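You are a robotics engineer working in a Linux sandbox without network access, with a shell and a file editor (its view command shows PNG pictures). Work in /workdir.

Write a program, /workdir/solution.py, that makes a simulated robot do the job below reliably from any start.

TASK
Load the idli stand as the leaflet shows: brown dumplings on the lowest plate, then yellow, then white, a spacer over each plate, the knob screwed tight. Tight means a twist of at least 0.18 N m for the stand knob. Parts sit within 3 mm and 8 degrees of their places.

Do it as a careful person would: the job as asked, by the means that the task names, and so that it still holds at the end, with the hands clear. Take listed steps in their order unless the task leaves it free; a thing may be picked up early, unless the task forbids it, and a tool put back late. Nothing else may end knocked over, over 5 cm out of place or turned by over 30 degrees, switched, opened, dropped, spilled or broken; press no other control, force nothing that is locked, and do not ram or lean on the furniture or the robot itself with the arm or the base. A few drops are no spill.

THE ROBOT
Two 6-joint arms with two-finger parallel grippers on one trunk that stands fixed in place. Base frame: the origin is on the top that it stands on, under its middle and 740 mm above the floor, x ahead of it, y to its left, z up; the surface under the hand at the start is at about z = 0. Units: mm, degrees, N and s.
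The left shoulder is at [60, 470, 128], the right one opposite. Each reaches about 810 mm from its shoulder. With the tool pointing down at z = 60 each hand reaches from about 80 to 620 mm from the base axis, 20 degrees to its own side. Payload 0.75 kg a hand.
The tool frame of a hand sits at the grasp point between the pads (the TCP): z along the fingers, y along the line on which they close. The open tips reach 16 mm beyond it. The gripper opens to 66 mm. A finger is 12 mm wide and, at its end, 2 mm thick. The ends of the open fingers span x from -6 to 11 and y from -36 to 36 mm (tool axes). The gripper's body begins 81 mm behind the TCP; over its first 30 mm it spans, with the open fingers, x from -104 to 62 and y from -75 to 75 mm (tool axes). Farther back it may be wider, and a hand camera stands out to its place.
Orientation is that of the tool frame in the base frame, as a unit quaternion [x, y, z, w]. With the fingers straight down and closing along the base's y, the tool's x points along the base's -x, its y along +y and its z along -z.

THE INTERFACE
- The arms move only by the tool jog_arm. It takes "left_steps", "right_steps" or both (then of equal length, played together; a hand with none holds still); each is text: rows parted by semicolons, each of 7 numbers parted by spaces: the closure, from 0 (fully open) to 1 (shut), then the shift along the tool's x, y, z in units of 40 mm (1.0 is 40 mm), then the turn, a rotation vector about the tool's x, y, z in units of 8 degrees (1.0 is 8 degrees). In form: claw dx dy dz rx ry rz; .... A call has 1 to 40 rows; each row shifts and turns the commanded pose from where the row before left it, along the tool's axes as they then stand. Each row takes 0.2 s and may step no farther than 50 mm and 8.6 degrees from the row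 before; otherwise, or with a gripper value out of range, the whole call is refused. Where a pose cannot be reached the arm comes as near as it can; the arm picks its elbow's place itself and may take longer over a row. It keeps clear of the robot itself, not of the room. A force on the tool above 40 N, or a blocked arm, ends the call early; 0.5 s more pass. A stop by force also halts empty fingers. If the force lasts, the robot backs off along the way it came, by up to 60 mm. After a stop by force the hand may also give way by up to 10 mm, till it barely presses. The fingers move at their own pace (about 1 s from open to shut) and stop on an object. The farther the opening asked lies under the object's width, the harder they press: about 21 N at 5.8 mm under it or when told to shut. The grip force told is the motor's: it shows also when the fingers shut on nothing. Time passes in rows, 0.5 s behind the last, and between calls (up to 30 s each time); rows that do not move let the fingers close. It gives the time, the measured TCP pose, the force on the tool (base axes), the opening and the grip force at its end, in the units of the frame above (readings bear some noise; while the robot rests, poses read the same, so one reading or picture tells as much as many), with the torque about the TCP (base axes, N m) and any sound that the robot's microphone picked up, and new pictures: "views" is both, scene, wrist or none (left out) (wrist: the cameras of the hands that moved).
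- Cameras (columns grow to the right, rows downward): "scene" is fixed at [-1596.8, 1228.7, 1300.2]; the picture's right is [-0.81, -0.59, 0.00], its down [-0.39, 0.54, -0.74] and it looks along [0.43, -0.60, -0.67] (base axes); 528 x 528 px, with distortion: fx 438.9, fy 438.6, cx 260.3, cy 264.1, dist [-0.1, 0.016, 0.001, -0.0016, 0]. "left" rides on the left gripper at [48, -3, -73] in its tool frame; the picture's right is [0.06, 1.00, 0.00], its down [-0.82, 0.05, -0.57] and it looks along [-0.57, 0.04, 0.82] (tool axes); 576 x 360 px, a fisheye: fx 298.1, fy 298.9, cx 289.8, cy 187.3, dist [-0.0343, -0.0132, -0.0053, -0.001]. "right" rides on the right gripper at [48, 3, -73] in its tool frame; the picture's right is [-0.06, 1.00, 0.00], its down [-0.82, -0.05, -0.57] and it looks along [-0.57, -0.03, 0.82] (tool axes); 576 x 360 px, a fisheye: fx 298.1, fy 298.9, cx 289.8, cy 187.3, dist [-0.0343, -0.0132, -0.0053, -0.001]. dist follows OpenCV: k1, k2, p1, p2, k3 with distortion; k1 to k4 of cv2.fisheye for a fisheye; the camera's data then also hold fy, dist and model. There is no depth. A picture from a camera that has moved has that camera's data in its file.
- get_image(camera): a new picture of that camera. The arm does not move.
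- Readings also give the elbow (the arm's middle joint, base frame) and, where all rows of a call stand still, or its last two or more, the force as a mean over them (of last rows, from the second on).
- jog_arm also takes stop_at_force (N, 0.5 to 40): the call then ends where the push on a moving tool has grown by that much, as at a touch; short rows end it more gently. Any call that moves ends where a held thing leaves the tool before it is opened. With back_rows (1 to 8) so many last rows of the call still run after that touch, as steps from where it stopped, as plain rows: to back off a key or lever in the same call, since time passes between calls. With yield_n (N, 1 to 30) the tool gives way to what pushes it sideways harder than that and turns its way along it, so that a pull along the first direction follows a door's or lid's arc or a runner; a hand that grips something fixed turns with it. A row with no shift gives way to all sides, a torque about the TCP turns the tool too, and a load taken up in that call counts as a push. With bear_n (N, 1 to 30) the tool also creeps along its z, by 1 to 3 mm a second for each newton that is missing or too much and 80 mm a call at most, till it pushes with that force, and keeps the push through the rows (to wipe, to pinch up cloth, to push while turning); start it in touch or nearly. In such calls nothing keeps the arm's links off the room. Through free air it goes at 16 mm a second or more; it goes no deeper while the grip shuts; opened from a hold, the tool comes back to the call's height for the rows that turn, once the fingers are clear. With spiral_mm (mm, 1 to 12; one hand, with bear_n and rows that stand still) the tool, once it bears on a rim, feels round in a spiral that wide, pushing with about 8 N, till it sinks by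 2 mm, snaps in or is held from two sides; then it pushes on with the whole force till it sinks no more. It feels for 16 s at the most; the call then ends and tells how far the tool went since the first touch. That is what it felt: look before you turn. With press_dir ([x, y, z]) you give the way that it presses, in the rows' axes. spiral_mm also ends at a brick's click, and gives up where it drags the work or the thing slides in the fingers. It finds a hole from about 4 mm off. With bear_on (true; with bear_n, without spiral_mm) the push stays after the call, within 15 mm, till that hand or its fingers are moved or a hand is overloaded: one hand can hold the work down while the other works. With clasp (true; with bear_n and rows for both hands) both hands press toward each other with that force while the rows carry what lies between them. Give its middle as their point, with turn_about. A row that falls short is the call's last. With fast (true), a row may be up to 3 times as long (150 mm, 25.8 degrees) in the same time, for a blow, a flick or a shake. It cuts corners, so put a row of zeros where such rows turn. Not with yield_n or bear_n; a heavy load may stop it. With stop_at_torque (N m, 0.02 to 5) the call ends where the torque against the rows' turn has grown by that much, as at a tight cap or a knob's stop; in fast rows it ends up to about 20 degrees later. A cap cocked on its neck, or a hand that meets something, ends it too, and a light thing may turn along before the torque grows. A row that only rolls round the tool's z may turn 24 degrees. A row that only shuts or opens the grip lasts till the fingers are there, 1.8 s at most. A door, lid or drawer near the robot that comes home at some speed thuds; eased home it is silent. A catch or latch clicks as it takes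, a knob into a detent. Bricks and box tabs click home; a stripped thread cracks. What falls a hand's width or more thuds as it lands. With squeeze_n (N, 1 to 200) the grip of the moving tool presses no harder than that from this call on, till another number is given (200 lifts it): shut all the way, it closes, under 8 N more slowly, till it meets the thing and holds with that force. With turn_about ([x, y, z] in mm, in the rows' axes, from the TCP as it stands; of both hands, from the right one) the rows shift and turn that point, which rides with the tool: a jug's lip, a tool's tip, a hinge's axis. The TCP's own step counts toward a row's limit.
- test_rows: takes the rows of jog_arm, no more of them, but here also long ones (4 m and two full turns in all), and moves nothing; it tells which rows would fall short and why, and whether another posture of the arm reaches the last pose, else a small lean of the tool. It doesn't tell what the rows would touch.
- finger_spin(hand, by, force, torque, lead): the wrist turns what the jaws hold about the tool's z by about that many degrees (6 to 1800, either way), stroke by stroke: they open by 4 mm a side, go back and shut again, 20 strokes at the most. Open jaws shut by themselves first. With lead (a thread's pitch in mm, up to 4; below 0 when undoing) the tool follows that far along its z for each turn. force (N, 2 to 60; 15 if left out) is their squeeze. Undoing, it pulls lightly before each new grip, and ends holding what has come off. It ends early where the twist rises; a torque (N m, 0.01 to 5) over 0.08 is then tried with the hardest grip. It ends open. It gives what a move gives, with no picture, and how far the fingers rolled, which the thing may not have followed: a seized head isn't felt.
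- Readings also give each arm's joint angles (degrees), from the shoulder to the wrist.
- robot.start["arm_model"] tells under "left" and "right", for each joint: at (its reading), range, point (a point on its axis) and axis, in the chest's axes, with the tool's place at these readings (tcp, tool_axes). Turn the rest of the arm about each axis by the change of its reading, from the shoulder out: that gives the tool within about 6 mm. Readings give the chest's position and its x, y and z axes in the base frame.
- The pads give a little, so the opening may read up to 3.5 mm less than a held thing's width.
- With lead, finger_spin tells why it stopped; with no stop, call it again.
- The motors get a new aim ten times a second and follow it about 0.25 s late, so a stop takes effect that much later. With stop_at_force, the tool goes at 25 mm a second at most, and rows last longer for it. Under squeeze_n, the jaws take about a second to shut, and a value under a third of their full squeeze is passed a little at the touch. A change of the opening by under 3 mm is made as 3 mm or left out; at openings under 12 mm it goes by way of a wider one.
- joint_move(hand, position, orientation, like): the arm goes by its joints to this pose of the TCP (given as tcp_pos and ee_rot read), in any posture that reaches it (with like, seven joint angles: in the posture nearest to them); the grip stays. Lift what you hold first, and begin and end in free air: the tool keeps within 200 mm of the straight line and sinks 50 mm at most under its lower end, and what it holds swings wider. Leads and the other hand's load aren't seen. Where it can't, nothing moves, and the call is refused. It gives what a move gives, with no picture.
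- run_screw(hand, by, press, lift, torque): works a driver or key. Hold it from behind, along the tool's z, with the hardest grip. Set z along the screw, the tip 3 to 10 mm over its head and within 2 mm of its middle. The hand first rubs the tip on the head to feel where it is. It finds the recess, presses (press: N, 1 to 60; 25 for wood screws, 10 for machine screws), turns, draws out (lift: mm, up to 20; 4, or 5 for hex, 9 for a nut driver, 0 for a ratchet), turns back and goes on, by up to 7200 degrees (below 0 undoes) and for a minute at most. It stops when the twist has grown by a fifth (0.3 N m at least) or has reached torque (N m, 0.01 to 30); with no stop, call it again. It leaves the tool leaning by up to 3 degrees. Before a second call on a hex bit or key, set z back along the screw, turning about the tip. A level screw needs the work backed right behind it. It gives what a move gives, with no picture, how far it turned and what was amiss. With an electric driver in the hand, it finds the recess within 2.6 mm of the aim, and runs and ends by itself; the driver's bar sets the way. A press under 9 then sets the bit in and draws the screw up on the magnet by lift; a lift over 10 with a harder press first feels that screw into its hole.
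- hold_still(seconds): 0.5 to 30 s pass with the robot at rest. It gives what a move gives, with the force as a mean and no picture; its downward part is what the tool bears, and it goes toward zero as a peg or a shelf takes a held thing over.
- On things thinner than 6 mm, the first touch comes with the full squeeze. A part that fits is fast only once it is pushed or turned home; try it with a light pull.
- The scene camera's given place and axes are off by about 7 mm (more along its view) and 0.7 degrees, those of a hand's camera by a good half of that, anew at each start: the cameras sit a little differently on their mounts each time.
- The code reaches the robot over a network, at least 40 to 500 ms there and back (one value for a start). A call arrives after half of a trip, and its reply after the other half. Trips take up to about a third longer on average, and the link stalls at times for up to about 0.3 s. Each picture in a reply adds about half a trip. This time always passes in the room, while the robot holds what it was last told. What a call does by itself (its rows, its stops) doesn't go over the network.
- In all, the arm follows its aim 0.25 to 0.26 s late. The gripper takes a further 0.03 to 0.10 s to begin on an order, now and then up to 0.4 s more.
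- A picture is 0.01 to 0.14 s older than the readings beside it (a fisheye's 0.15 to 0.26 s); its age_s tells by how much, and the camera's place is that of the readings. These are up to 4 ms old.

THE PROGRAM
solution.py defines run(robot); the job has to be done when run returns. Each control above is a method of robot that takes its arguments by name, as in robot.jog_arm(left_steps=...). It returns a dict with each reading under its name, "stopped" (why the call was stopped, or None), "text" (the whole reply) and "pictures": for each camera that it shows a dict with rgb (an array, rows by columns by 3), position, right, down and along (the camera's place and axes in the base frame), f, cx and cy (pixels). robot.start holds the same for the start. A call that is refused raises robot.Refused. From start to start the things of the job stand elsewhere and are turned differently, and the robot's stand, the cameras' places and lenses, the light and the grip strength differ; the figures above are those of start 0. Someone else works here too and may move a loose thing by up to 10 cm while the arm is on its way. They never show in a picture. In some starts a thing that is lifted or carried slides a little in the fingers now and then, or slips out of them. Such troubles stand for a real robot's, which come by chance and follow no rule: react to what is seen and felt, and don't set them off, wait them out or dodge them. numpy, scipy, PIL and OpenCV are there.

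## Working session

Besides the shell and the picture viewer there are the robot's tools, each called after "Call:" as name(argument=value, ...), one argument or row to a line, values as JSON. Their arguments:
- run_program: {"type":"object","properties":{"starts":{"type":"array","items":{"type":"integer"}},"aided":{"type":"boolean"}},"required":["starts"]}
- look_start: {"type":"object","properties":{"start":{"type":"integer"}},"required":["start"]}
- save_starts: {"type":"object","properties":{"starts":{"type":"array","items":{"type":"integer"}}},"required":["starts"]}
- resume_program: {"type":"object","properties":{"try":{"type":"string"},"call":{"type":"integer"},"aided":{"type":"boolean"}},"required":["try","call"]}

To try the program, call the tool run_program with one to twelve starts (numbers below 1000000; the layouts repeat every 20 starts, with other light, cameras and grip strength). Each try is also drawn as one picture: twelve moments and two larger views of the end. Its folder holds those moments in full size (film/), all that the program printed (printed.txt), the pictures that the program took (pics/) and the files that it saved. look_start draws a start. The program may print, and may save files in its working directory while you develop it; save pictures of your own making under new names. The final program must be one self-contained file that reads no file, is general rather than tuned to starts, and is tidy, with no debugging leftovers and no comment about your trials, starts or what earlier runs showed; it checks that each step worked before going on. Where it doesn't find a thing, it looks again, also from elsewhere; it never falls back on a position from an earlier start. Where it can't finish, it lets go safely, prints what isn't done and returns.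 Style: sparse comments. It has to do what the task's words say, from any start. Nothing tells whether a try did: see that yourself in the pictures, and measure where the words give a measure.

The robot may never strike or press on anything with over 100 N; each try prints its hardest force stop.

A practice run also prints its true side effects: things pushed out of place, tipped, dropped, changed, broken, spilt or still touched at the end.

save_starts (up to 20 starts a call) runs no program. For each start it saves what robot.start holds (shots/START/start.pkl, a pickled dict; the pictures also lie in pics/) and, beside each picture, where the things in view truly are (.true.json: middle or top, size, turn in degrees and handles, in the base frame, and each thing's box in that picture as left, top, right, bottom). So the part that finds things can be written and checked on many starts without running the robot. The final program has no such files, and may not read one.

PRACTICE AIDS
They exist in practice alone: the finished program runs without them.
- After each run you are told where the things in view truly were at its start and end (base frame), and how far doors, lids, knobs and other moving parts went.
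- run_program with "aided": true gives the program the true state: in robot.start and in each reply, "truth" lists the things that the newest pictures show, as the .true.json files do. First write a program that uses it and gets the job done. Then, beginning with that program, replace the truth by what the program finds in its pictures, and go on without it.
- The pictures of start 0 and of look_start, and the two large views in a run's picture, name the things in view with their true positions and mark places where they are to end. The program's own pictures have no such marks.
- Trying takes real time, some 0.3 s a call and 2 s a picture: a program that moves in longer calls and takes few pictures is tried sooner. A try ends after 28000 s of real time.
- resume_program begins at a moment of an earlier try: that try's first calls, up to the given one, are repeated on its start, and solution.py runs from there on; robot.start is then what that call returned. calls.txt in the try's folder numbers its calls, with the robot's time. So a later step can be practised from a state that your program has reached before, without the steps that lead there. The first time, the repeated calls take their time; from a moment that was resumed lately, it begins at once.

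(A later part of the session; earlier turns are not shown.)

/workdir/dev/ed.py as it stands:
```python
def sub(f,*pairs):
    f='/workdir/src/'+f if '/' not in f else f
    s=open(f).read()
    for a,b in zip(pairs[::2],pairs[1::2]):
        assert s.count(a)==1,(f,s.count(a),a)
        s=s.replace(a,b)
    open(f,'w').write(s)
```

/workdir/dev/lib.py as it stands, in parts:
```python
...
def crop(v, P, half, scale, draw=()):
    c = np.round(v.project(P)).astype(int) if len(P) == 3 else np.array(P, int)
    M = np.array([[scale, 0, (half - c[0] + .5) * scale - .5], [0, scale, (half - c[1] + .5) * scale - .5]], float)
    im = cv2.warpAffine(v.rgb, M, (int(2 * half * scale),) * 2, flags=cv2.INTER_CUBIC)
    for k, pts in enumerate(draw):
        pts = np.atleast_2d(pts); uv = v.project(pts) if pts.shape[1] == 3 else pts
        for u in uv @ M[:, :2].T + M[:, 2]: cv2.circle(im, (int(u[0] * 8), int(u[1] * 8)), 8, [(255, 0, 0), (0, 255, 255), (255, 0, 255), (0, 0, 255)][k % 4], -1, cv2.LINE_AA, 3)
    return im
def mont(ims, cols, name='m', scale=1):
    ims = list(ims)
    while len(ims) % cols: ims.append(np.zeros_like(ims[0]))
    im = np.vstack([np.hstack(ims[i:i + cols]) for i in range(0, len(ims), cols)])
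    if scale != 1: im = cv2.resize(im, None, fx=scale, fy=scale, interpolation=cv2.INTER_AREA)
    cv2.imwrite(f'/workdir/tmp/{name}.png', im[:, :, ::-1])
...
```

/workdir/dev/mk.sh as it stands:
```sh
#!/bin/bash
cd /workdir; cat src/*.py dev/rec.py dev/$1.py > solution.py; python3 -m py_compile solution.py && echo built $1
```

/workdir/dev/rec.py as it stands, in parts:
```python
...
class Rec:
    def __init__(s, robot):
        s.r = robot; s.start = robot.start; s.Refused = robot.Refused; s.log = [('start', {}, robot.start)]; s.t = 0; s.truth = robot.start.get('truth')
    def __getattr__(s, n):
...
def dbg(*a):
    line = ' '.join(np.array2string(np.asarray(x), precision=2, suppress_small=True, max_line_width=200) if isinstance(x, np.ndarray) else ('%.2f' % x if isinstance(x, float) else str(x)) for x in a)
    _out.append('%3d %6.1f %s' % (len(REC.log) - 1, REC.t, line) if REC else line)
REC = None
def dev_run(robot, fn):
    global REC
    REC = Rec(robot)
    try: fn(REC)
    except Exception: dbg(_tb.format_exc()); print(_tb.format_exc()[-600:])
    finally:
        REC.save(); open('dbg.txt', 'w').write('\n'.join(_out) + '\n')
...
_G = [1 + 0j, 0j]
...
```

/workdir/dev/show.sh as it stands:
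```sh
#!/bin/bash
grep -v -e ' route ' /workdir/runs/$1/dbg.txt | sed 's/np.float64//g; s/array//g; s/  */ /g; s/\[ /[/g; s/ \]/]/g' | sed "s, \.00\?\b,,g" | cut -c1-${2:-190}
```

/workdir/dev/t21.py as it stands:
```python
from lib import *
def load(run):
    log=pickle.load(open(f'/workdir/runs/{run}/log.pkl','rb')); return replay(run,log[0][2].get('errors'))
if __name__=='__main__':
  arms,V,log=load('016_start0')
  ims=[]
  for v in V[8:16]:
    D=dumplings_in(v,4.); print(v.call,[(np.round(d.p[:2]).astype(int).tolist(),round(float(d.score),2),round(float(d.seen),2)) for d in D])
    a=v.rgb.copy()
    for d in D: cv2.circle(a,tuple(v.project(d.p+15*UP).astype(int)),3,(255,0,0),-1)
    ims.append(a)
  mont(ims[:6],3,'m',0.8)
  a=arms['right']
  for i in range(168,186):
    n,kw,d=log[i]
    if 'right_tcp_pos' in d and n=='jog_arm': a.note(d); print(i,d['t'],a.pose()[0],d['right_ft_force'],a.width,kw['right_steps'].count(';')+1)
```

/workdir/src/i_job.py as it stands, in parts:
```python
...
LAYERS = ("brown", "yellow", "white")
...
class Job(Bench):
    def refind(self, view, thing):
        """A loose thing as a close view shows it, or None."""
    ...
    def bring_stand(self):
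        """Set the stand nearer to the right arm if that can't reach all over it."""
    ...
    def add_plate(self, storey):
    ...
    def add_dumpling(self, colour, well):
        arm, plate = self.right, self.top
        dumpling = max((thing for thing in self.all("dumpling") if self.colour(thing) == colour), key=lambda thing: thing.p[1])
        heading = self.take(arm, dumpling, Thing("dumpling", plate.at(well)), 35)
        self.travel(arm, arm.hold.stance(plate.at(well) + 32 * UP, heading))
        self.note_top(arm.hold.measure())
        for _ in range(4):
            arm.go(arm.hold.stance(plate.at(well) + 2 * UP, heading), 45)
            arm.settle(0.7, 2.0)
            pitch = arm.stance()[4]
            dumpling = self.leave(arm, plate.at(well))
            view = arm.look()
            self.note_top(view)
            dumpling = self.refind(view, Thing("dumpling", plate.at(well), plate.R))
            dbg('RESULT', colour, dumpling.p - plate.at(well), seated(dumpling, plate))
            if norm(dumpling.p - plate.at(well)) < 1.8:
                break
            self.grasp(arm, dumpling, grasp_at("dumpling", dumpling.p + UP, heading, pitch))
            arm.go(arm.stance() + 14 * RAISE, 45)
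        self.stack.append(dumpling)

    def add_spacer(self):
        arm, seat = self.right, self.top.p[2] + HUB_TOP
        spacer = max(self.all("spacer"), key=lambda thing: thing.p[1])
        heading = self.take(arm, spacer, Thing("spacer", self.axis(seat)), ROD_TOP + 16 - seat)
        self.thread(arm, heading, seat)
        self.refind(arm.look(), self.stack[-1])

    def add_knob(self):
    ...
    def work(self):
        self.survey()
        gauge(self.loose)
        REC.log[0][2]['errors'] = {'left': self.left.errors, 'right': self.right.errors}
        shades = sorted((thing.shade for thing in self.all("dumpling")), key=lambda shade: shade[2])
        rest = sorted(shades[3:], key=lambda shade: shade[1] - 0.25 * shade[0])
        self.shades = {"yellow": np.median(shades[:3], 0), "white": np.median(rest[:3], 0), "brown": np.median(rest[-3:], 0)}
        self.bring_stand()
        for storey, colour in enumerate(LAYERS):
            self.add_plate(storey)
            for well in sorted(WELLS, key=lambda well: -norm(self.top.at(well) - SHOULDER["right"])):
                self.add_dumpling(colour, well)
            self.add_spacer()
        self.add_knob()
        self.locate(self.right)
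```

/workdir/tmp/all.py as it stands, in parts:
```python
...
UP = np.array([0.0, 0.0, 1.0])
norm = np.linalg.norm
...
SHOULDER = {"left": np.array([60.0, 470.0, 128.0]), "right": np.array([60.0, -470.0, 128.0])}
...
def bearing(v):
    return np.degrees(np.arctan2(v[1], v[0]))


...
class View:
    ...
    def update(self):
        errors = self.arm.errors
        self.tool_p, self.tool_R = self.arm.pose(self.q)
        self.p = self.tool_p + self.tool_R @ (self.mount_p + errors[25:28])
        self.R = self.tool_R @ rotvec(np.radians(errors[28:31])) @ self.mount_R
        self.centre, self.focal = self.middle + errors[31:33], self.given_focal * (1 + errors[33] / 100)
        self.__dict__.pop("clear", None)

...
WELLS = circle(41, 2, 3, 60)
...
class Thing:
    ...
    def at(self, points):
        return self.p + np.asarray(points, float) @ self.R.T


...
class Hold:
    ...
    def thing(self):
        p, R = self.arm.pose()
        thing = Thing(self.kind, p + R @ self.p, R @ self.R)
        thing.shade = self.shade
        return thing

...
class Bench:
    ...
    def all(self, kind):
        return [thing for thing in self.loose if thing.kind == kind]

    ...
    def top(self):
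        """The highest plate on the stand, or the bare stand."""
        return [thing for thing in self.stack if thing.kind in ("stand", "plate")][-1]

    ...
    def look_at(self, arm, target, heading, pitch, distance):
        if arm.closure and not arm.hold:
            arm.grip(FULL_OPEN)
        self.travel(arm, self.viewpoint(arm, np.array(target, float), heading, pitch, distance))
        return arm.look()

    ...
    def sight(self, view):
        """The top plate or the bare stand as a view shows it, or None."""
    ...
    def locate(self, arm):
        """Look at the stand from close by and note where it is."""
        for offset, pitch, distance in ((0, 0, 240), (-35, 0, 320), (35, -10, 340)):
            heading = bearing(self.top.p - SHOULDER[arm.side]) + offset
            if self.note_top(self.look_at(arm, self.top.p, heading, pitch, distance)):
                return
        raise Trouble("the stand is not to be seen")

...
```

View /workdir/tmp/m.png

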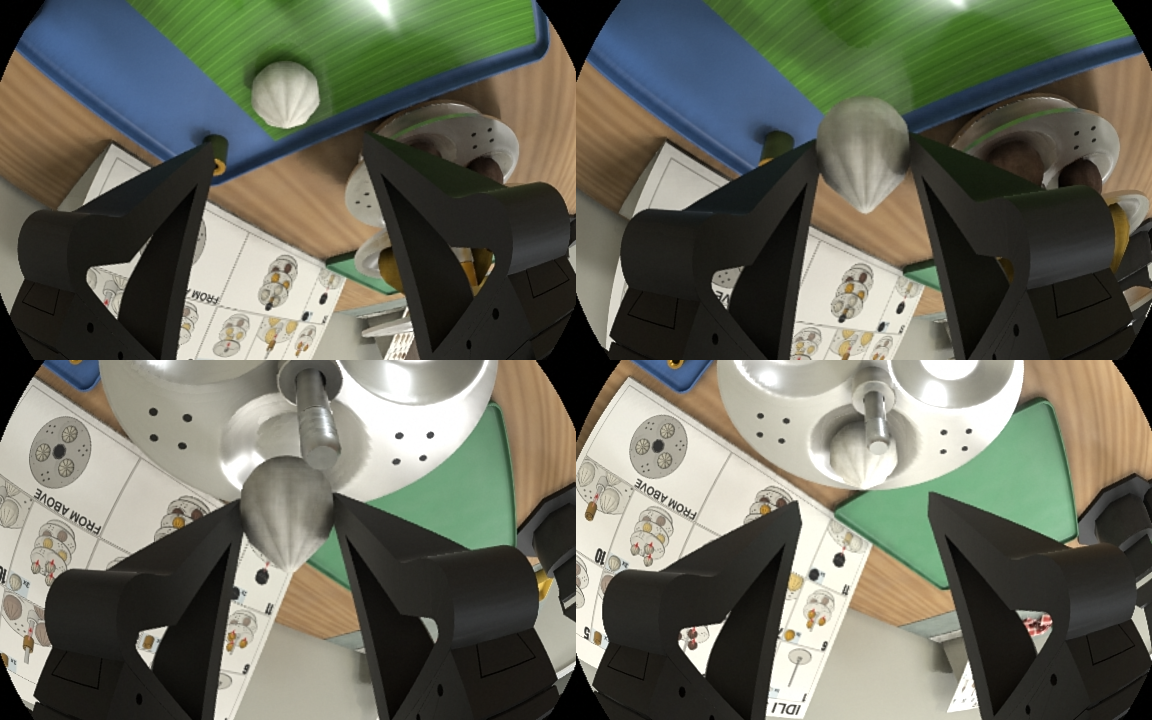

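View /workdir/runs/017_start13/film.png

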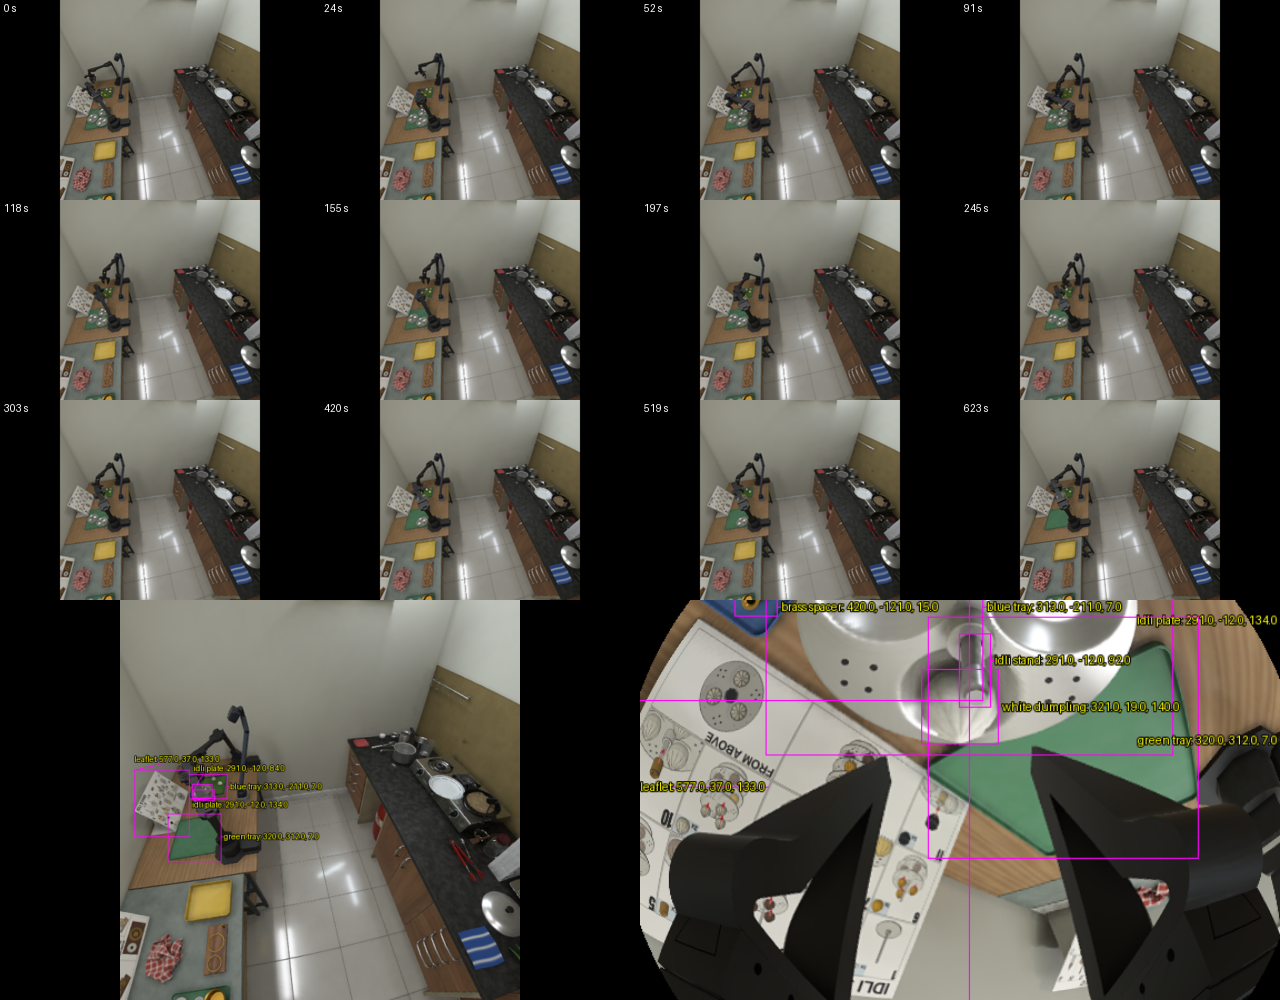

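```bash
cd /workdir/dev; cat ed.py; cat > t25.py <<'E'
from t21 import *
arms,V,log=load('017_start13')
ims=[]
for v in V:
    if v.call in (443,):
        ims.append(crop(v,(288,85),70,5))
    if v.call in (343,):
        ims.append(crop(v,(288,110),70,5))
mont(ims,2)
E
python3 t25.py; cat ../runs/017_start0/printed.txt | tail -5; head -5 ../runs/017_start13/calls.txt
```

```text
def sub(f,*pairs):
    f='/workdir/src/'+f if '/' not in f else f
    s=open(f).read()
    for a,b in zip(pairs[::2],pairs[1::2]):
        assert s.count(a)==1,(f,s.count(a),a)
        s=s.replace(a,b)
    open(f,'w').write(s)
    ~~~~~~~~~^^^^^^^^^^^^^^^^^^^^^^^^^^
  File "solution.py", line 177, in send
    raise Trouble("the %s hand was stopped: %s" % (self.side, reason))
<run_path>.Trouble: the left hand was stopped: stopped in row 6 (left hand): the held thing left the tool; the commanded pose is now the measured one

1 2.6 s jog_arm
2 4.7 s jog_arm
3 6.8 s jog_arm
4 7.9 s hold_still
5 8.0 s get_image
```

View /workdir/tmp/m.png

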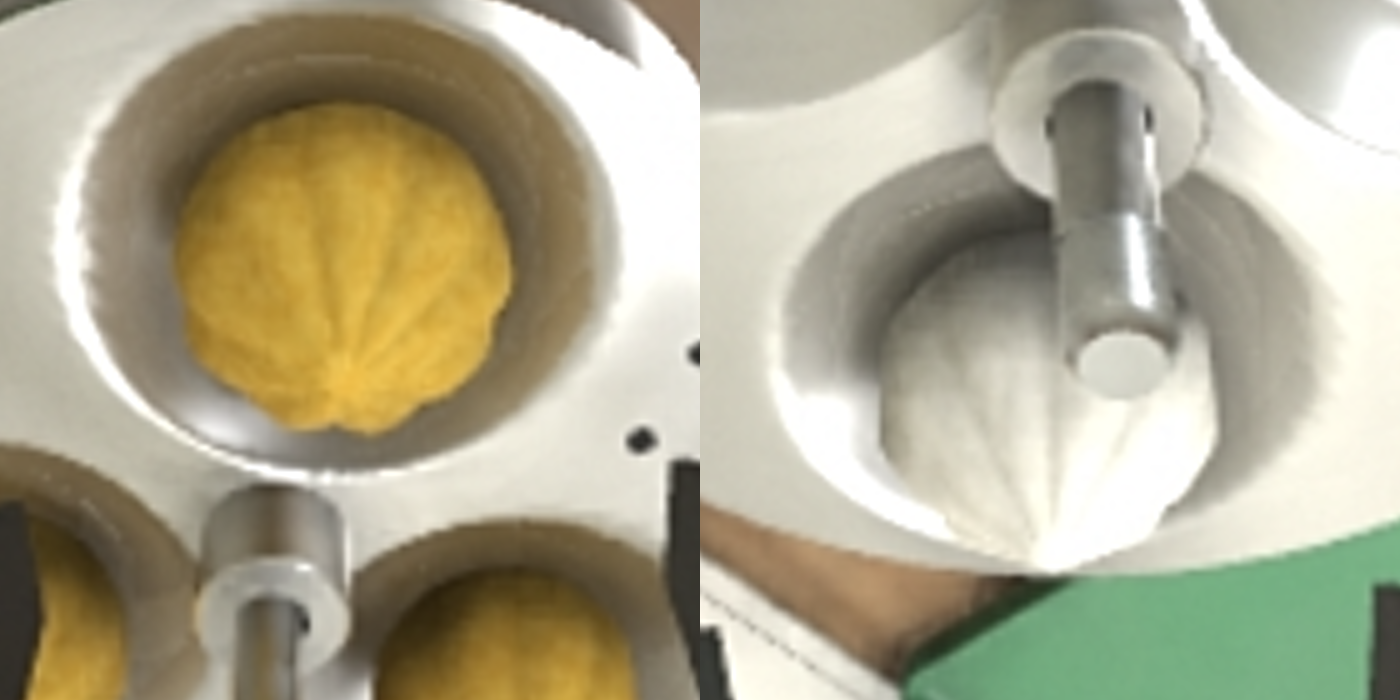

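```bash
cd /workdir/dev; cat > e_.py <<'E'
from ed import sub
sub('i_job.py',
'''            dumpling = self.refind(view, Thing("dumpling", plate.at(well), plate.R))
''','''            dumpling = self.refind(view, Thing("dumpling", plate.at(well), plate.R)) or dumpling
''',
'''        self.bring_stand()
        for storey, colour in enumerate(LAYERS):
            self.add_plate(storey)
            for well in sorted(WELLS, key=lambda well: -norm(self.top.at(well) - SHOULDER["right"])):
                self.add_dumpling(colour, well)
            self.add_spacer()
        self.add_knob()
        self.locate(self.right)
''','''        self.bring_stand()
        self.load()

    def load(self):
        while len(self.stack) < 17:
            snap(self)
            storey, count = divmod(len(self.stack) - 1, 5)
            if storey == 3:
                self.add_knob()
            elif count == 0:
                self.add_plate(storey)
            elif count < 4:
                empty = [well for well in WELLS if all(norm(self.top.at(well) - thing.p) > 15 for thing in self.stack[-count:][1 if count == 1 else 0:])]
                self.add_dumpling(LAYERS[storey], max(empty, key=lambda well: norm(self.top.at(well) - SHOULDER["right"])))
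            else:
                for offset, pitch, distance in ((0, -18, 190), (-50, -10, 190), (40, -5, 230)):
                    self.sight(self.look_at(self.right, self.top.p + 15 * UP, bearing(self.top.p - SHOULDER["right"]) + offset, pitch, distance))
                self.add_spacer()
        self.locate(self.right)
''')
E
python3 e_.py
cat >> rec.py <<'E'
_snaps = {}
def _plain(t): return t and dict(vars(t))
def _thing(d):
    if not d: return None
    t = Thing(d['kind'], d['p']); vars(t).update(d); return t
def snap(job):
    if job.left.hold or job.right.hold: return
    state = {k: v for k, v in vars(job).items() if k not in ('robot', 'left', 'right', 'views', 'loose', 'stack', 'watched', 'calibration')}
    _snaps[len(REC.log) - 1 + REC.base] = _pickle.dumps(dict(state=state, G=list(_G), loose=[_plain(t) for t in job.loose], stack=[_plain(t) for t in job.stack], watched=_plain(getattr(job, 'watched', None)),
        arms={a.side: {k: getattr(a, k) for k in ('errors', 'closure', 'command', 'goal', 'way')} for a in (job.left, job.right)}))
    dbg('SNAP', len(REC.log) - 1 + REC.base, len(job.stack))
    _pickle.dump(_snaps, open('snaps.pkl', 'wb'))
def restore(robot, blob, base):
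    import base64
    s = _pickle.loads(base64.b64decode(blob)); job = Job(robot); vars(job).update(s['state']); _G[:] = s['G']; REC.base = base
    job.loose, job.stack, job.watched = [_thing(d) for d in s['loose']], [_thing(d) for d in s['stack']], _thing(s['watched'])
    for a in (job.left, job.right): vars(a).update(s['arms'][a.side])
    REC.log[0][2]['errors'] = {'left': job.left.errors, 'right': job.right.errors}
    return job
E
sed -i 's/s.t = 0; s.truth/s.t = 0; s.base = 0; s.truth/' rec.py
cat > res.sh <<'E'
#!/bin/bash
# res.sh RUN CALL 'python code using job'
cd /workdir; python3 - "$@" <<'P'
import sys,pickle,base64
run,call=sys.argv[1],int(sys.argv[2]); code=sys.argv[3] if len(sys.argv)>3 else 'job.load()'
blob=base64.b64encode(pickle.load(open(f'runs/{run}/snaps.pkl','rb'))[call]).decode()
body='\n'.join('    '+l for l in code.split('\n'))
open('dev/xr.py','w').write(f'def _go(r):\n    job = restore(r, "{blob}", {call})\n{body}\ndef run(robot): dev_run(robot, _go)\n')
P
dev/mk.sh xr
E
chmod +x res.sh; ./mk.sh x3
```

```text
built x3
```

Call:
run_program(
  starts=[13,4,6],
  aided=true,
)

```text
start 13: the program ran to its end; ended at 655 s after 466 calls; force stops 0; side effects: none; picture: runs/018_start13/film.png
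truly, at the start (base frame, mm): idli stand middle [313.0, 34.0, 92.0], turned -114.0 degrees; idli plate middle [251.0, 229.0, 18.0], turned -89.0 degrees; brass spacer middle [420.0, -121.0, 15.0], turned -91.0 degrees; brown dumpling middle [213.0, -134.0, 23.0], turned -91.0 degrees; brown dumpling middle [280.0, -210.0, 23.0], turned -91.0 degrees; brown dumpling middle [347.0, -287.0, 23.0], turned -91.0 degrees; idli plate middle [248.0, 393.0, 18.0], turned -89.0 degrees; brass spacer middle [419.0, -176.0, 15.0], turned -91.0 degrees; yellow dumpling middle [282.0, -135.0, 23.0], turned -91.0 degrees; yellow dumpling middle [349.0, -212.0, 23.0], turned -91.0 degrees; yellow dumpling middle [209.0, -284.0, 23.0], turned -91.0 degrees; idli plate middle [392.0, 313.0, 18.0], turned -89.0 degrees; brass spacer middle [418.0, -231.0, 15.0], turned -91.0 degrees; white dumpling middle [351.0, -137.0, 23.0], turned -91.0 degrees; white dumpling middle [211.0, -209.0, 23.0], turned -91.0 degrees; white dumpling middle [278.0, -285.0, 23.0], turned -91.0 degrees
truly, at the end (base frame, mm): idli stand middle [289.0, -10.0, 92.0], turned -114.0 degrees; idli plate middle [289.0, -10.0, 34.0], turned 31.0 degrees; brass spacer middle [420.0, -121.0, 15.0], turned -91.0 degrees; brown dumpling middle [308.0, 26.0, 42.0], turned -108.0 degrees; brown dumpling middle [310.0, -43.0, 42.0], turned -102.0 degrees; idli plate middle [248.0, 393.0, 18.0], turned -89.0 degrees; brass spacer middle [289.0, -11.0, 59.0], turned 50.0 degrees; yellow dumpling middle [268.0, 26.0, 92.0], turned 177.0 degrees; yellow dumpling middle [330.0, -9.0, 92.0], turned 24.0 degrees; yellow dumpling middle [268.0, -44.0, 92.0], turned -81.0 degrees; idli plate middle [288.0, -10.0, 84.0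], turned -151.0 degrees; brass spacer middle [289.0, -10.0, 109.0], turned -92.0 degrees; white dumpling middle [351.0, -137.0, 23.0], turned -91.0 degrees; white dumpling middle [211.0, -209.0, 23.0], turned -91.0 degrees; white dumpling middle [278.0, -285.0, 23.0], turned -91.0 degrees; stand knob middle [416.0, -296.0, 16.0], turned -91.0 degrees
 + 16 - seat)
  File "solution.py", line 1145, in take
    self.grasp(arm, thing, grasp)
    ~~~~~~~~~~^^^^^^^^^^^^^^^^^^^
  File "solution.py", line 1119, in grasp
    arm.go(stance, 90)
    ~~~~~~^^^^^^^^^^^^
  File "solution.py", line 196, in go
    self.follow(path, speed)
    ~~~~~~~~~~~^^^^^^^^^^^^^
  File "solution.py", line 190, in follow
    self.send(points + FRICTION * ways)
    ~~~~~~~~~^^^^^^^^^^^^^^^^^^^^^^^^^^
  File "solution.py", line 177, in send
    raise Trouble("the %s hand was stopped: %s" % (self.side, reason))
<run_path>.Trouble: the left hand was stopped: out of reach

start 4: the program ran to its end; ended at 526 s after 378 calls; force stops 0; side effects: none; picture: runs/018_start4/film.png
truly, at the start (base frame, mm): idli stand middle [318.0, -15.0, 92.0], turned -101.0 degrees; idli plate middle [249.0, 213.0, 18.0], turned -90.0 degrees; brass spacer middle [418.0, -135.0, 15.0], turned -88.0 degrees; brown dumpling middle [212.0, -159.0, 23.0], turned -88.0 degrees; brown dumpling middle [283.0, -232.0, 23.0], turned -88.0 degrees; brown dumpling middle [354.0, -304.0, 23.0], turned -88.0 degrees; idli plate middle [249.0, 377.0, 18.0], turned -90.0 degrees; brass spacer middle [420.0, -190.0, 15.0], turned -88.0 degrees; yellow dumpling middle [281.0, -157.0, 23.0], turned -88.0 degrees; yellow dumpling middle [352.0, -229.0, 23.0], turned -88.0 degrees; yellow dumpling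 middle [216.0, -309.0, 23.0], turned -88.0 degrees; idli plate middle [391.0, 295.0, 18.0], turned -90.0 degrees; brass spacer middle [422.0, -245.0, 15.0], turned -88.0 degrees; white dumpling middle [350.0, -154.0, 23.0], turned -88.0 degrees; white dumpling middle [214.0, -234.0, 23.0], turned -88.0 degrees; white dumpling middle [285.0, -306.0, 23.0], turned -88.0 degrees
truly, at the end (base frame, mm): idli stand middle [291.0, -35.0, 92.0], turned -101.0 degrees; idli plate middle [291.0, -35.0, 34.0], turned -59.0 degrees; brass spacer middle [418.0, -135.0, 15.0], turned -88.0 degrees; brown dumpling middle [292.0, 5.0, 42.0], turned 12.0 degrees; idli plate middle [249.0, 377.0, 18.0], turned -90.0 degrees; brass spacer middle [420.0, -190.0, 15.0], turned -88.0 degrees; yellow dumpling middle [327.0, -15.0, 92.0], turned 25.0 degrees; yellow dumpling middle [256.0, -15.0, 92.0], turned -151.0 degrees; yellow dumpling middle [290.0, -75.0, 92.0], turned -64.0 degrees; idli plate middle [291.0, -36.0, 84.0], turned 119.0 degrees; white dumpling middle [350.0, -154.0, 23.0], turned -88.0 degrees; white dumpling middle [214.0, -234.0, 23.0], turned -88.0 degrees; white dumpling middle [285.0, -306.0, 23.0], turned -88.0 degrees; stand knob middle [424.0, -310.0, 16.0], turned -88.0 degrees; blue tray middle [316.0, -231.0, 7.0], turned -88.0 degrees; leaflet middle [571.0, 15.0, 133.0], turned -90.0 degrees
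Traceback (most recent call last):
  File "solution.py", line 1349, in dev_run
    try: fn(REC)
         ~~^^^^^
  File "solution.py", line 1406, in <lambda>
    def run(robot): dev_run(robot, lambda r: Job(r).work())
                                             ~~~~~~~~~~~^^
  File "solution.py", line 1313, in work
    self.load()
    ~~~~~~~~~^^
  File "solution.py", line 1329, in load
    self.add_spacer()
    ~~~~~~~~~~~~~~~^^
  File "solution.py", line 1274, in add_spacer
    spacer = max(self.all("spacer"), key=lambda thing: thing.p[1])
ValueError: max() iterable argument is empty

start 6: the program ran to its end; ended at 1022 s after 589 calls; force stops 0; side effects: none; picture: runs/018_start6/film.png
truly, at the start (base frame, mm): idli stand middle [309.0, 34.0, 92.0], turned -89.0 degrees; idli plate middle [251.0, 201.0, 18.0], turned -89.0 degrees; brass spacer middle [425.0, -133.0, 15.0], turned -90.0 degrees; brown dumpling middle [218.0, -150.0, 23.0], turned -90.0 degrees; brown dumpling middle [287.0, -225.0, 23.0], turned -90.0 degrees; brown dumpling middle [356.0, -300.0, 23.0], turned -90.0 degrees; idli plate middle [248.0, 365.0, 18.0], turned -89.0 degrees; brass spacer middle [425.0, -188.0, 15.0], turned -90.0 degrees; yellow dumpling middle [287.0, -150.0, 23.0], turned -90.0 degrees; yellow dumpling middle [356.0, -225.0, 23.0], turned -90.0 degrees; yellow dumpling middle [218.0, -300.0, 23.0], turned -90.0 degrees; idli plate middle [391.0, 286.0, 18.0], turned -89.0 degrees; brass spacer middle [425.0, -243.0, 15.0], turned -90.0 degrees; white dumpling middle [356.0, -150.0, 23.0], turned -90.0 degrees; white dumpling middle [218.0, -225.0, 23.0], turned -90.0 degrees; white dumpling middle [287.0, -300.0, 23.0], turned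 -90.0 degrees
truly, at the end (base frame, mm): idli stand middle [296.0, -31.0, 92.0], turned -89.0 degrees; idli plate middle [295.0, -32.0, 34.0], turned -60.0 degrees; brown dumpling middle [296.0, 9.0, 42.0], turned -74.0 degrees; idli plate middle [295.0, -31.0, 134.0], turned -60.0 degrees; yellow dumpling middle [261.0, -12.0, 92.0], turned -137.0 degrees; idli plate middle [295.0, -31.0, 84.0], turned 121.0 degrees; brass spacer middle [295.0, -31.0, 159.0], turned -93.0 degrees; white dumpling middle [295.0, 9.0, 142.0], turned -151.0 degrees; white dumpling middle [331.0, -52.0, 142.0], turned -159.0 degrees; white dumpling middle [260.0, -51.0, 142.0], turned -88.0 degrees; stand knob middle [296.0, -31.0, 188.0], turned -141.0 degrees; blue tray middle [320.0, -225.0, 7.0], turned -90.0 degrees; leaflet middle [577.0, 9.0, 133.0], turned -89.0 degrees; green tray middle [320.0, 284.0, 7.0], turned -89.0 degrees
```

```bash
cd /workdir; dev/show.sh 018_start6 400 | tail -42; echo; dev/show.sh 018_start13 | grep -v '^ [ F~]' | tail -14;  dev/show.sh 018_start4 | grep survey; for s in 13 4 6; do grep RESULT runs/018_start$s/dbg.txt; done
```

```text
510 740.2 sight right plate [0.32 0. 0.] 0.68 0.93 152.37 11 T(0.1 -0.4 0.0 y-0 t0)
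513 745.1 sight right plate [0.16 0.33 0.] 0.85 0.99 152.48 12 T(0.2 -0.7 0.0 y-0 t0)
513 745.1 choose right spacer 14.25 15.89 65.00 65.00 28
517 750.6 refind spacer [0.16 -0.2 0.] 0.98 1.00 T(-0.1 -0.0 0.0 t0)
517 750.6 found spacer [0.16 -0.2 0.] 0.98 T(-0.1 -0.0 0.0 t0)
520 754.5 settled 2
521 755.7 shut 16.70 [0.62 0.02 0.7]
524 758.6 inhand spacer [-0.11 0.13 -0.88] [0. 1.14 -0.] 0.93 0.93 T(-0.3 -1.0 -0.7 t0)
528 764.8 inhand spacer [-0.09 0.14 0.19] [-0. -0.68 0.] 0.91 0.91 T(0.1 -0.3 -0.3 t1)
530 766.3 sight left plate [-1.06 0.52 0.] 0.66 1.00 152.30 12 T(1.3 -0.9 0.0 y-0 t0)
532 768.9 settled 1
533 770.6 probe 14 [-0.42 0.33 -0.] [-0.98 0.45 0.68] 174.72 T(0.5 -0.8 -0.7 t0) T(0.4 -0.4 0.0 t0)
534 772.1 down [-0.55 0.42 0.93]
536 773.2 inhand spacer [-0.33 0.02 0.5] [0. -2.02 0.] 0.78 0.78 T(-0.0 -0.9 -0.2 t0)
537 774.8 down [-0.14 0.25 0.37]
539 776.0 inhand spacer [0.32 0.26 0.07] [0. 0.96 -0.] 0.80 0.80 T(0.8 -0.8 0.7 t2)
539 776.0 leave spacer [-0.47 0.16 0.25] miss [-0.14 0.35 0.47] T(0.8 -0.8 0.7 t2)
543 780.6 refind spacer [-0.29 -0.2 0.] 0.74 1.00 T(-0.3 -0.2 0.0 t0)
543 780.6 SNAP 543 16
547 785.2 sight right plate [0.03 -0.13 0.] 0.80 1.00 152.61 12 T(0.3 -0.2 0.0 y-1 t0)
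547 785.2 choose right knob 14.69 15.95 140.00 65.00 0
551 791.3 refind knob [-1.23 0.47 0.] 0.83 1.00 T(0.9 -0.6 0.5 t0)
551 791.3 found knob [-1.23 0.47 0.] 0.83 T(0.9 -0.6 0.5 t0)
554 795.1 settled 2
555 796.4 shut 30.20 [0.02 0.65 -0.06]
558 799.2 inhand knob [0.99 0.58 -0.39] [-0. 2.98 -0.18] 0.79 0.76 T(0.7 -0.7 0.1 t0)
562 806.9 inhand knob [-0.08 -0.21 0.48] [-0.05 -0.45 -1.03] 0.74 0.74 T(-0.6 -0.9 0.4 t3)
562 806.9 sight right plate [-0.28 0.04 0.] 0.56 0.75 152.64 5 T(0.4 -0.3 0.0 y-1 t0)
564 808.5 sight left plate [-1.07 0.49 0.] 0.65 1.00 152.30 12 T(1.3 -0.7 0.0 y-0 t0)
567 812.1 settled 2
568 813.6 knob down [-0.62 0.19 -1.08] [288.66 -28.76 179.92] T(-0.2 -0.4 0.6 t2) T(0.3 -0.2 0.0 t0)
569 814.8 knob down [0.17 0.89 -0.12] [289.48 -27.93 176.88] T(0.0 -1.2 0.6 t0) T(0.3 -0.2 0.0 t0)
570 884.0 {'stopped': None, 't': 884.0, 'fingers rolled': 197.0, 'strokes': 5}
572 885.2 spun [-0.04 -1.26 -12.44] 65.90 [290.56 -28.61 164.64] T(-0.8 -1.7 11.9 t0) T(0.3 -2.2 0.0 t0)
573 946.3 {'stopped': None, 't': 946.3, 'fingers rolled': 121.0, 'strokes': 3}
575 947.4 spun [1.12 -1.59 -23.99] 65.90 [291.61 -28.78 153.1] T(-1.9 -1.5 23.4 t0) T(0.3 -2.2 0.0 t0)
576 975.7 {'stopped': 'the arm has no room for the strokes', 't': 975.7, 'fingers rolled': 3.0, 'strokes': 3}
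578 976.8 spun [0.38 -2.42 -30.94] 23.00 [290.59 -29.52 146.15] T(-0.0 -0.7 30.4 t0) T(1.3 -2.2 0.0 t0)
579 1004.4 {'stopped': 'the arm has no room for the strokes', 't': 1004.4, 'fingers rolled': 4.0, 'strokes': 3}
581 1005.5 spun [0.17 -2.42 -29.75] 23.00 [289.87 -29.31 147.34] T(0.4 -0.9 29.2 t0) T(1.3 -2.2 0.0 t0)
581 1005.5 leave knob [0.7 -0.38 -22.66] miss [0. 0. 0.] T(0.4 -0.9 29.2 t0)
589 1022.1 sight right plate [0.55 -2.54 0.] 0.74 1.00 150.09 11 T(-0.3 0.2 0.0 y-0 t0)

465 654.0 HALT out of reach ["row 5 (row 5: the arm would meet the robot's body; short by 4.0 mm and 0.0 degrees)"]
466 655.1 Traceback (most recent call last):
 try: fn(REC)
 def run(robot): dev_run(robot, lambda r: Job(r).work())
 self.load()
 self.add_plate(storey)
 heading = self.take(arm, plate, Thing("plate", self.axis(seat), turn(2, np.radians(yaw))), ROD_TOP + 16 - seat)
 self.grasp(arm, thing, grasp)
 arm.go(stance, 90)
 self.follow(path, speed)
 self.send(points + FRICTION * ways)
 raise Trouble("the %s hand was stopped: %s" % (self.side, reason))
<run_path>.Trouble: the left hand was stopped: out of reach

 54 76.8 survey {'stand': 0, 'plate': 3, 'spacer': 1, 'knob': 1, 'dumpling': 9} matched 14
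138  203.4 RESULT brown [0.06 0.28 0.  ] brown off -1.1 -0.1 z 41 tilt 0
159  236.9 RESULT brown [ 1.01 -0.51  0.  ] brown off 1.0 -0.7 z 42 tilt 0
181  275.2 RESULT brown [1.59 1.36 0.  ] brown off 1.9 2.1 z 42 tilt 0
192  290.3 RESULT brown [-1.71  1.02  0.  ] brown off -1.1 2.1 z 42 tilt 0
202  303.4 RESULT brown [0.19 1.12 0.  ] brown off 0.9 2.1 z 42 tilt 0
319  471.7 RESULT yellow [-0.34  0.62  0.  ] yello off -0.9 0.9 z 90 tilt 3
346  512.1 RESULT yellow [0.21 1.33 0.  ] yello off 1.0 0.3 z 91 tilt 0
369  544.3 RESULT yellow [0.2  1.78 0.  ] yello off 0.1 1.1 z 92 tilt 0
149  205.8 RESULT brown [1.07 0.06 0.  ] brown off 1.0 0.0 z 40 tilt 2
172  240.3 RESULT brown [0.15 2.16 0.  ] brown off 0.5 1.5 z 42 tilt 0
181  252.2 RESULT brown [ 0.01 -0.33  0.  ] brown off 1.1 -1.1 z 42 tilt 0
202  282.1 RESULT brown [-0.56  0.62  0.  ] brown off -0.9 1.1 z 42 tilt 0
313  435.1 RESULT yellow [0.26 0.89 0.  ] yello off 0.9 -0.1 z 91 tilt 1
335  471.9 RESULT yellow [ 1.69 -2.25  0.  ] yello off 1.9 -1.9 z 92 tilt 0
346  484.9 RESULT yellow [ 0.11 -0.53  0.  ] yello off -0.1 0.1 z 91 tilt 0
368  511.9 RESULT yellow [0.19 1.47 0.  ] yello off -0.3 2.0 z 92 tilt 0
132  195.2 RESULT brown [-1.96 -0.59  0.  ] brown off -1.1 0.1 z 40 tilt 3
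146  211.3 RESULT brown [-0.39 -0.71  0.  ] brown off -0.3 0.0 z 40 tilt 2
171  252.7 RESULT brown [-0.25  0.52  0.  ] brown off 0.1 0.9 z 42 tilt 0
190  285.4 RESULT brown [ 0.33 -1.24  0.  ] brown off 0.8 -1.3 z 42 tilt 0
301  447.2 RESULT yellow [-1.13  0.18  0.  ] yello off -0.8 0.3 z 91 tilt 1
322  479.7 RESULT yellow [ 1.37 -0.26  0.  ] yello off 1.5 -0.6 z 91 tilt 0
341  505.7 RESULT yellow [-0.52  1.51  0.  ] yello off -0.1 0.9 z 92 tilt 0
444  644.7 RESULT white [-1.82 -0.73  0.  ] white off -1.9 0.1 z 140 tilt 3
456  659.9 RESULT white [-0.29  0.09  0.  ] white off -0.9 0.1 z 140 tilt 3
475  692.7 RESULT white [ 0.87 -1.68  0.  ] white off 0.5 -2.4 z 141 tilt 0
484  704.5 RESULT white [-0.06  0.26  0.  ] white off -0.2 0.2 z 141 tilt 0
503  731.8 RESULT white [0.28 0.98 0.  ] white off -0.2 0.7 z 142 tilt 0
```

```bash
cd /workdir/dev; python3 - <<'E'
from t21 import *
arms,V,log=load('018_start6')
for i in (570,573,576):
    print(log[i][2]['text'][:1500].split('truth')[0]); print('---')
mont([v.rgb for v in V if v.call in (562,572,575,578)],2)
E
```

```text
t: 884.0
left_tcp_pos: [213.8, 136.9, 352.6]
left_ee_rot: [0.555, 0.802, -0.125, 0.18]
left_ft_force: [0.2, -0.5, -0.4]
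left_mean force: [-0.02, -0.12, 0.1]
left_moment: [-0.03, 0.01, 0.0]
left_gripper_width: 66.1
left_grasp_force: 0.1
left_joint angles: [63.9, -11.5, 0.0, 82.1, 2.3, 84.2, -5.2]
left_elbow: [59.2, 471.0, 433.9]
right_tcp_pos: [291.6, -26.9, 189.8]
right_ee_rot: [0.836, 0.548, 0.018, -0.028]
right_ft_force: [1.4, 3.1, -1.7]
right_mean force: [1.68, 3.4, 0.15]
right_moment: [-0.01, -0.05, 0.07]
right_gripper_width: 65.9
right_grasp_force: 0.0
right_joint angles: [61.7, 26.9, 0.0, 59.3, 1.8, 90.4, 175.2]
right_elbow: [150.0, -304.1, 369.0]
chest position: [-0.0, -0.1, 128.1]
chest axes: [[1.0, 0.0, 0.0], [0.0, 1.0, 0.0], [0.0, 0.0, 1.0]]
fingers rolled: 197.0
strokes: 5
---
t: 946.3
left_tcp_pos: [213.8, 136.9, 352.6]
left_ee_rot: [0.555, 0.802, -0.125, 0.18]
left_ft_force: [-0.1, 0.5, 0.3]
left_mean force: [0.08, 0.08, -0.08]
left_moment: [0.02, 0.01, 0.0]
left_gripper_width: 66.1
left_grasp_force: 0.0
left_joint angles: [63.9, -11.5, 0.0, 82.1, 2.3, 84.2, -5.2]
left_elbow: [59.2, 471.0, 433.9]
right_tcp_pos: [292.8, -27.1, 178.3]
right_ee_rot: [0.837, 0.546, 0.018, -0.032]
right_ft_force: [3.9, 7.3, 2.0]
right_mean force: [3.06, 6.75, 1.05]
right_moment: [-0.09, -0.06, 0.01]
right_gripper_width: 65.9
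right_grasp_force: 0.0
right_joint angles: [61.4, 26.7, 0.0, 61.7, 2.2, 88.0, 175.1]
right_elbow: [150.1, -305.0, 368.9]
chest position: [-0.0, -0.1, 128.1]
chest axes: [[1.0, 0.0, 0.0], [0.0, 1.0, 0.0], [0.0, 0.0, 1.0]]
fingers rolled: 121.0
strokes: 3
---
t: 975.7
left_tcp_pos: [213.8, 136.9, 352.6]
left_ee_rot: [0.555, 0.802, -0.125, 0.18]
left_ft_force: [0.4, 0.0, 0.6]
left_moment: [-0.03, 0.01, 0.01]
left_gripper_width: 66.1
left_grasp_force: 0.2
left_joint angles: [63.9, -11.5, 0.0, 82.1, 2.3, 84.2, -5.2]
left_elbow: [59.2, 471.0, 433.9]
right_tcp_pos: [292.1, -28.0, 171.5]
right_ee_rot: [0.838, 0.544, 0.014, -0.037]
right_ft_force: [1.1, 3.7, 1.6]
right_moment: [-0.06, 0.0, 0.01]
right_gripper_width: 23.2
right_grasp_force: 14.1
right_joint angles: [61.1, 26.5, 0.0, 63.3, 3.0, 86.7, 175.0]
right_elbow: [150.0, -306.0, 370.0]
chest position: [-0.0, -0.1, 128.1]
chest axes: [[1.0, 0.0, 0.0], [0.0, 1.0, 0.0], [0.0, 0.0, 1.0]]
fingers rolled: 3.0
strokes: 3
stopped: the arm has no room for the strokes
---
```

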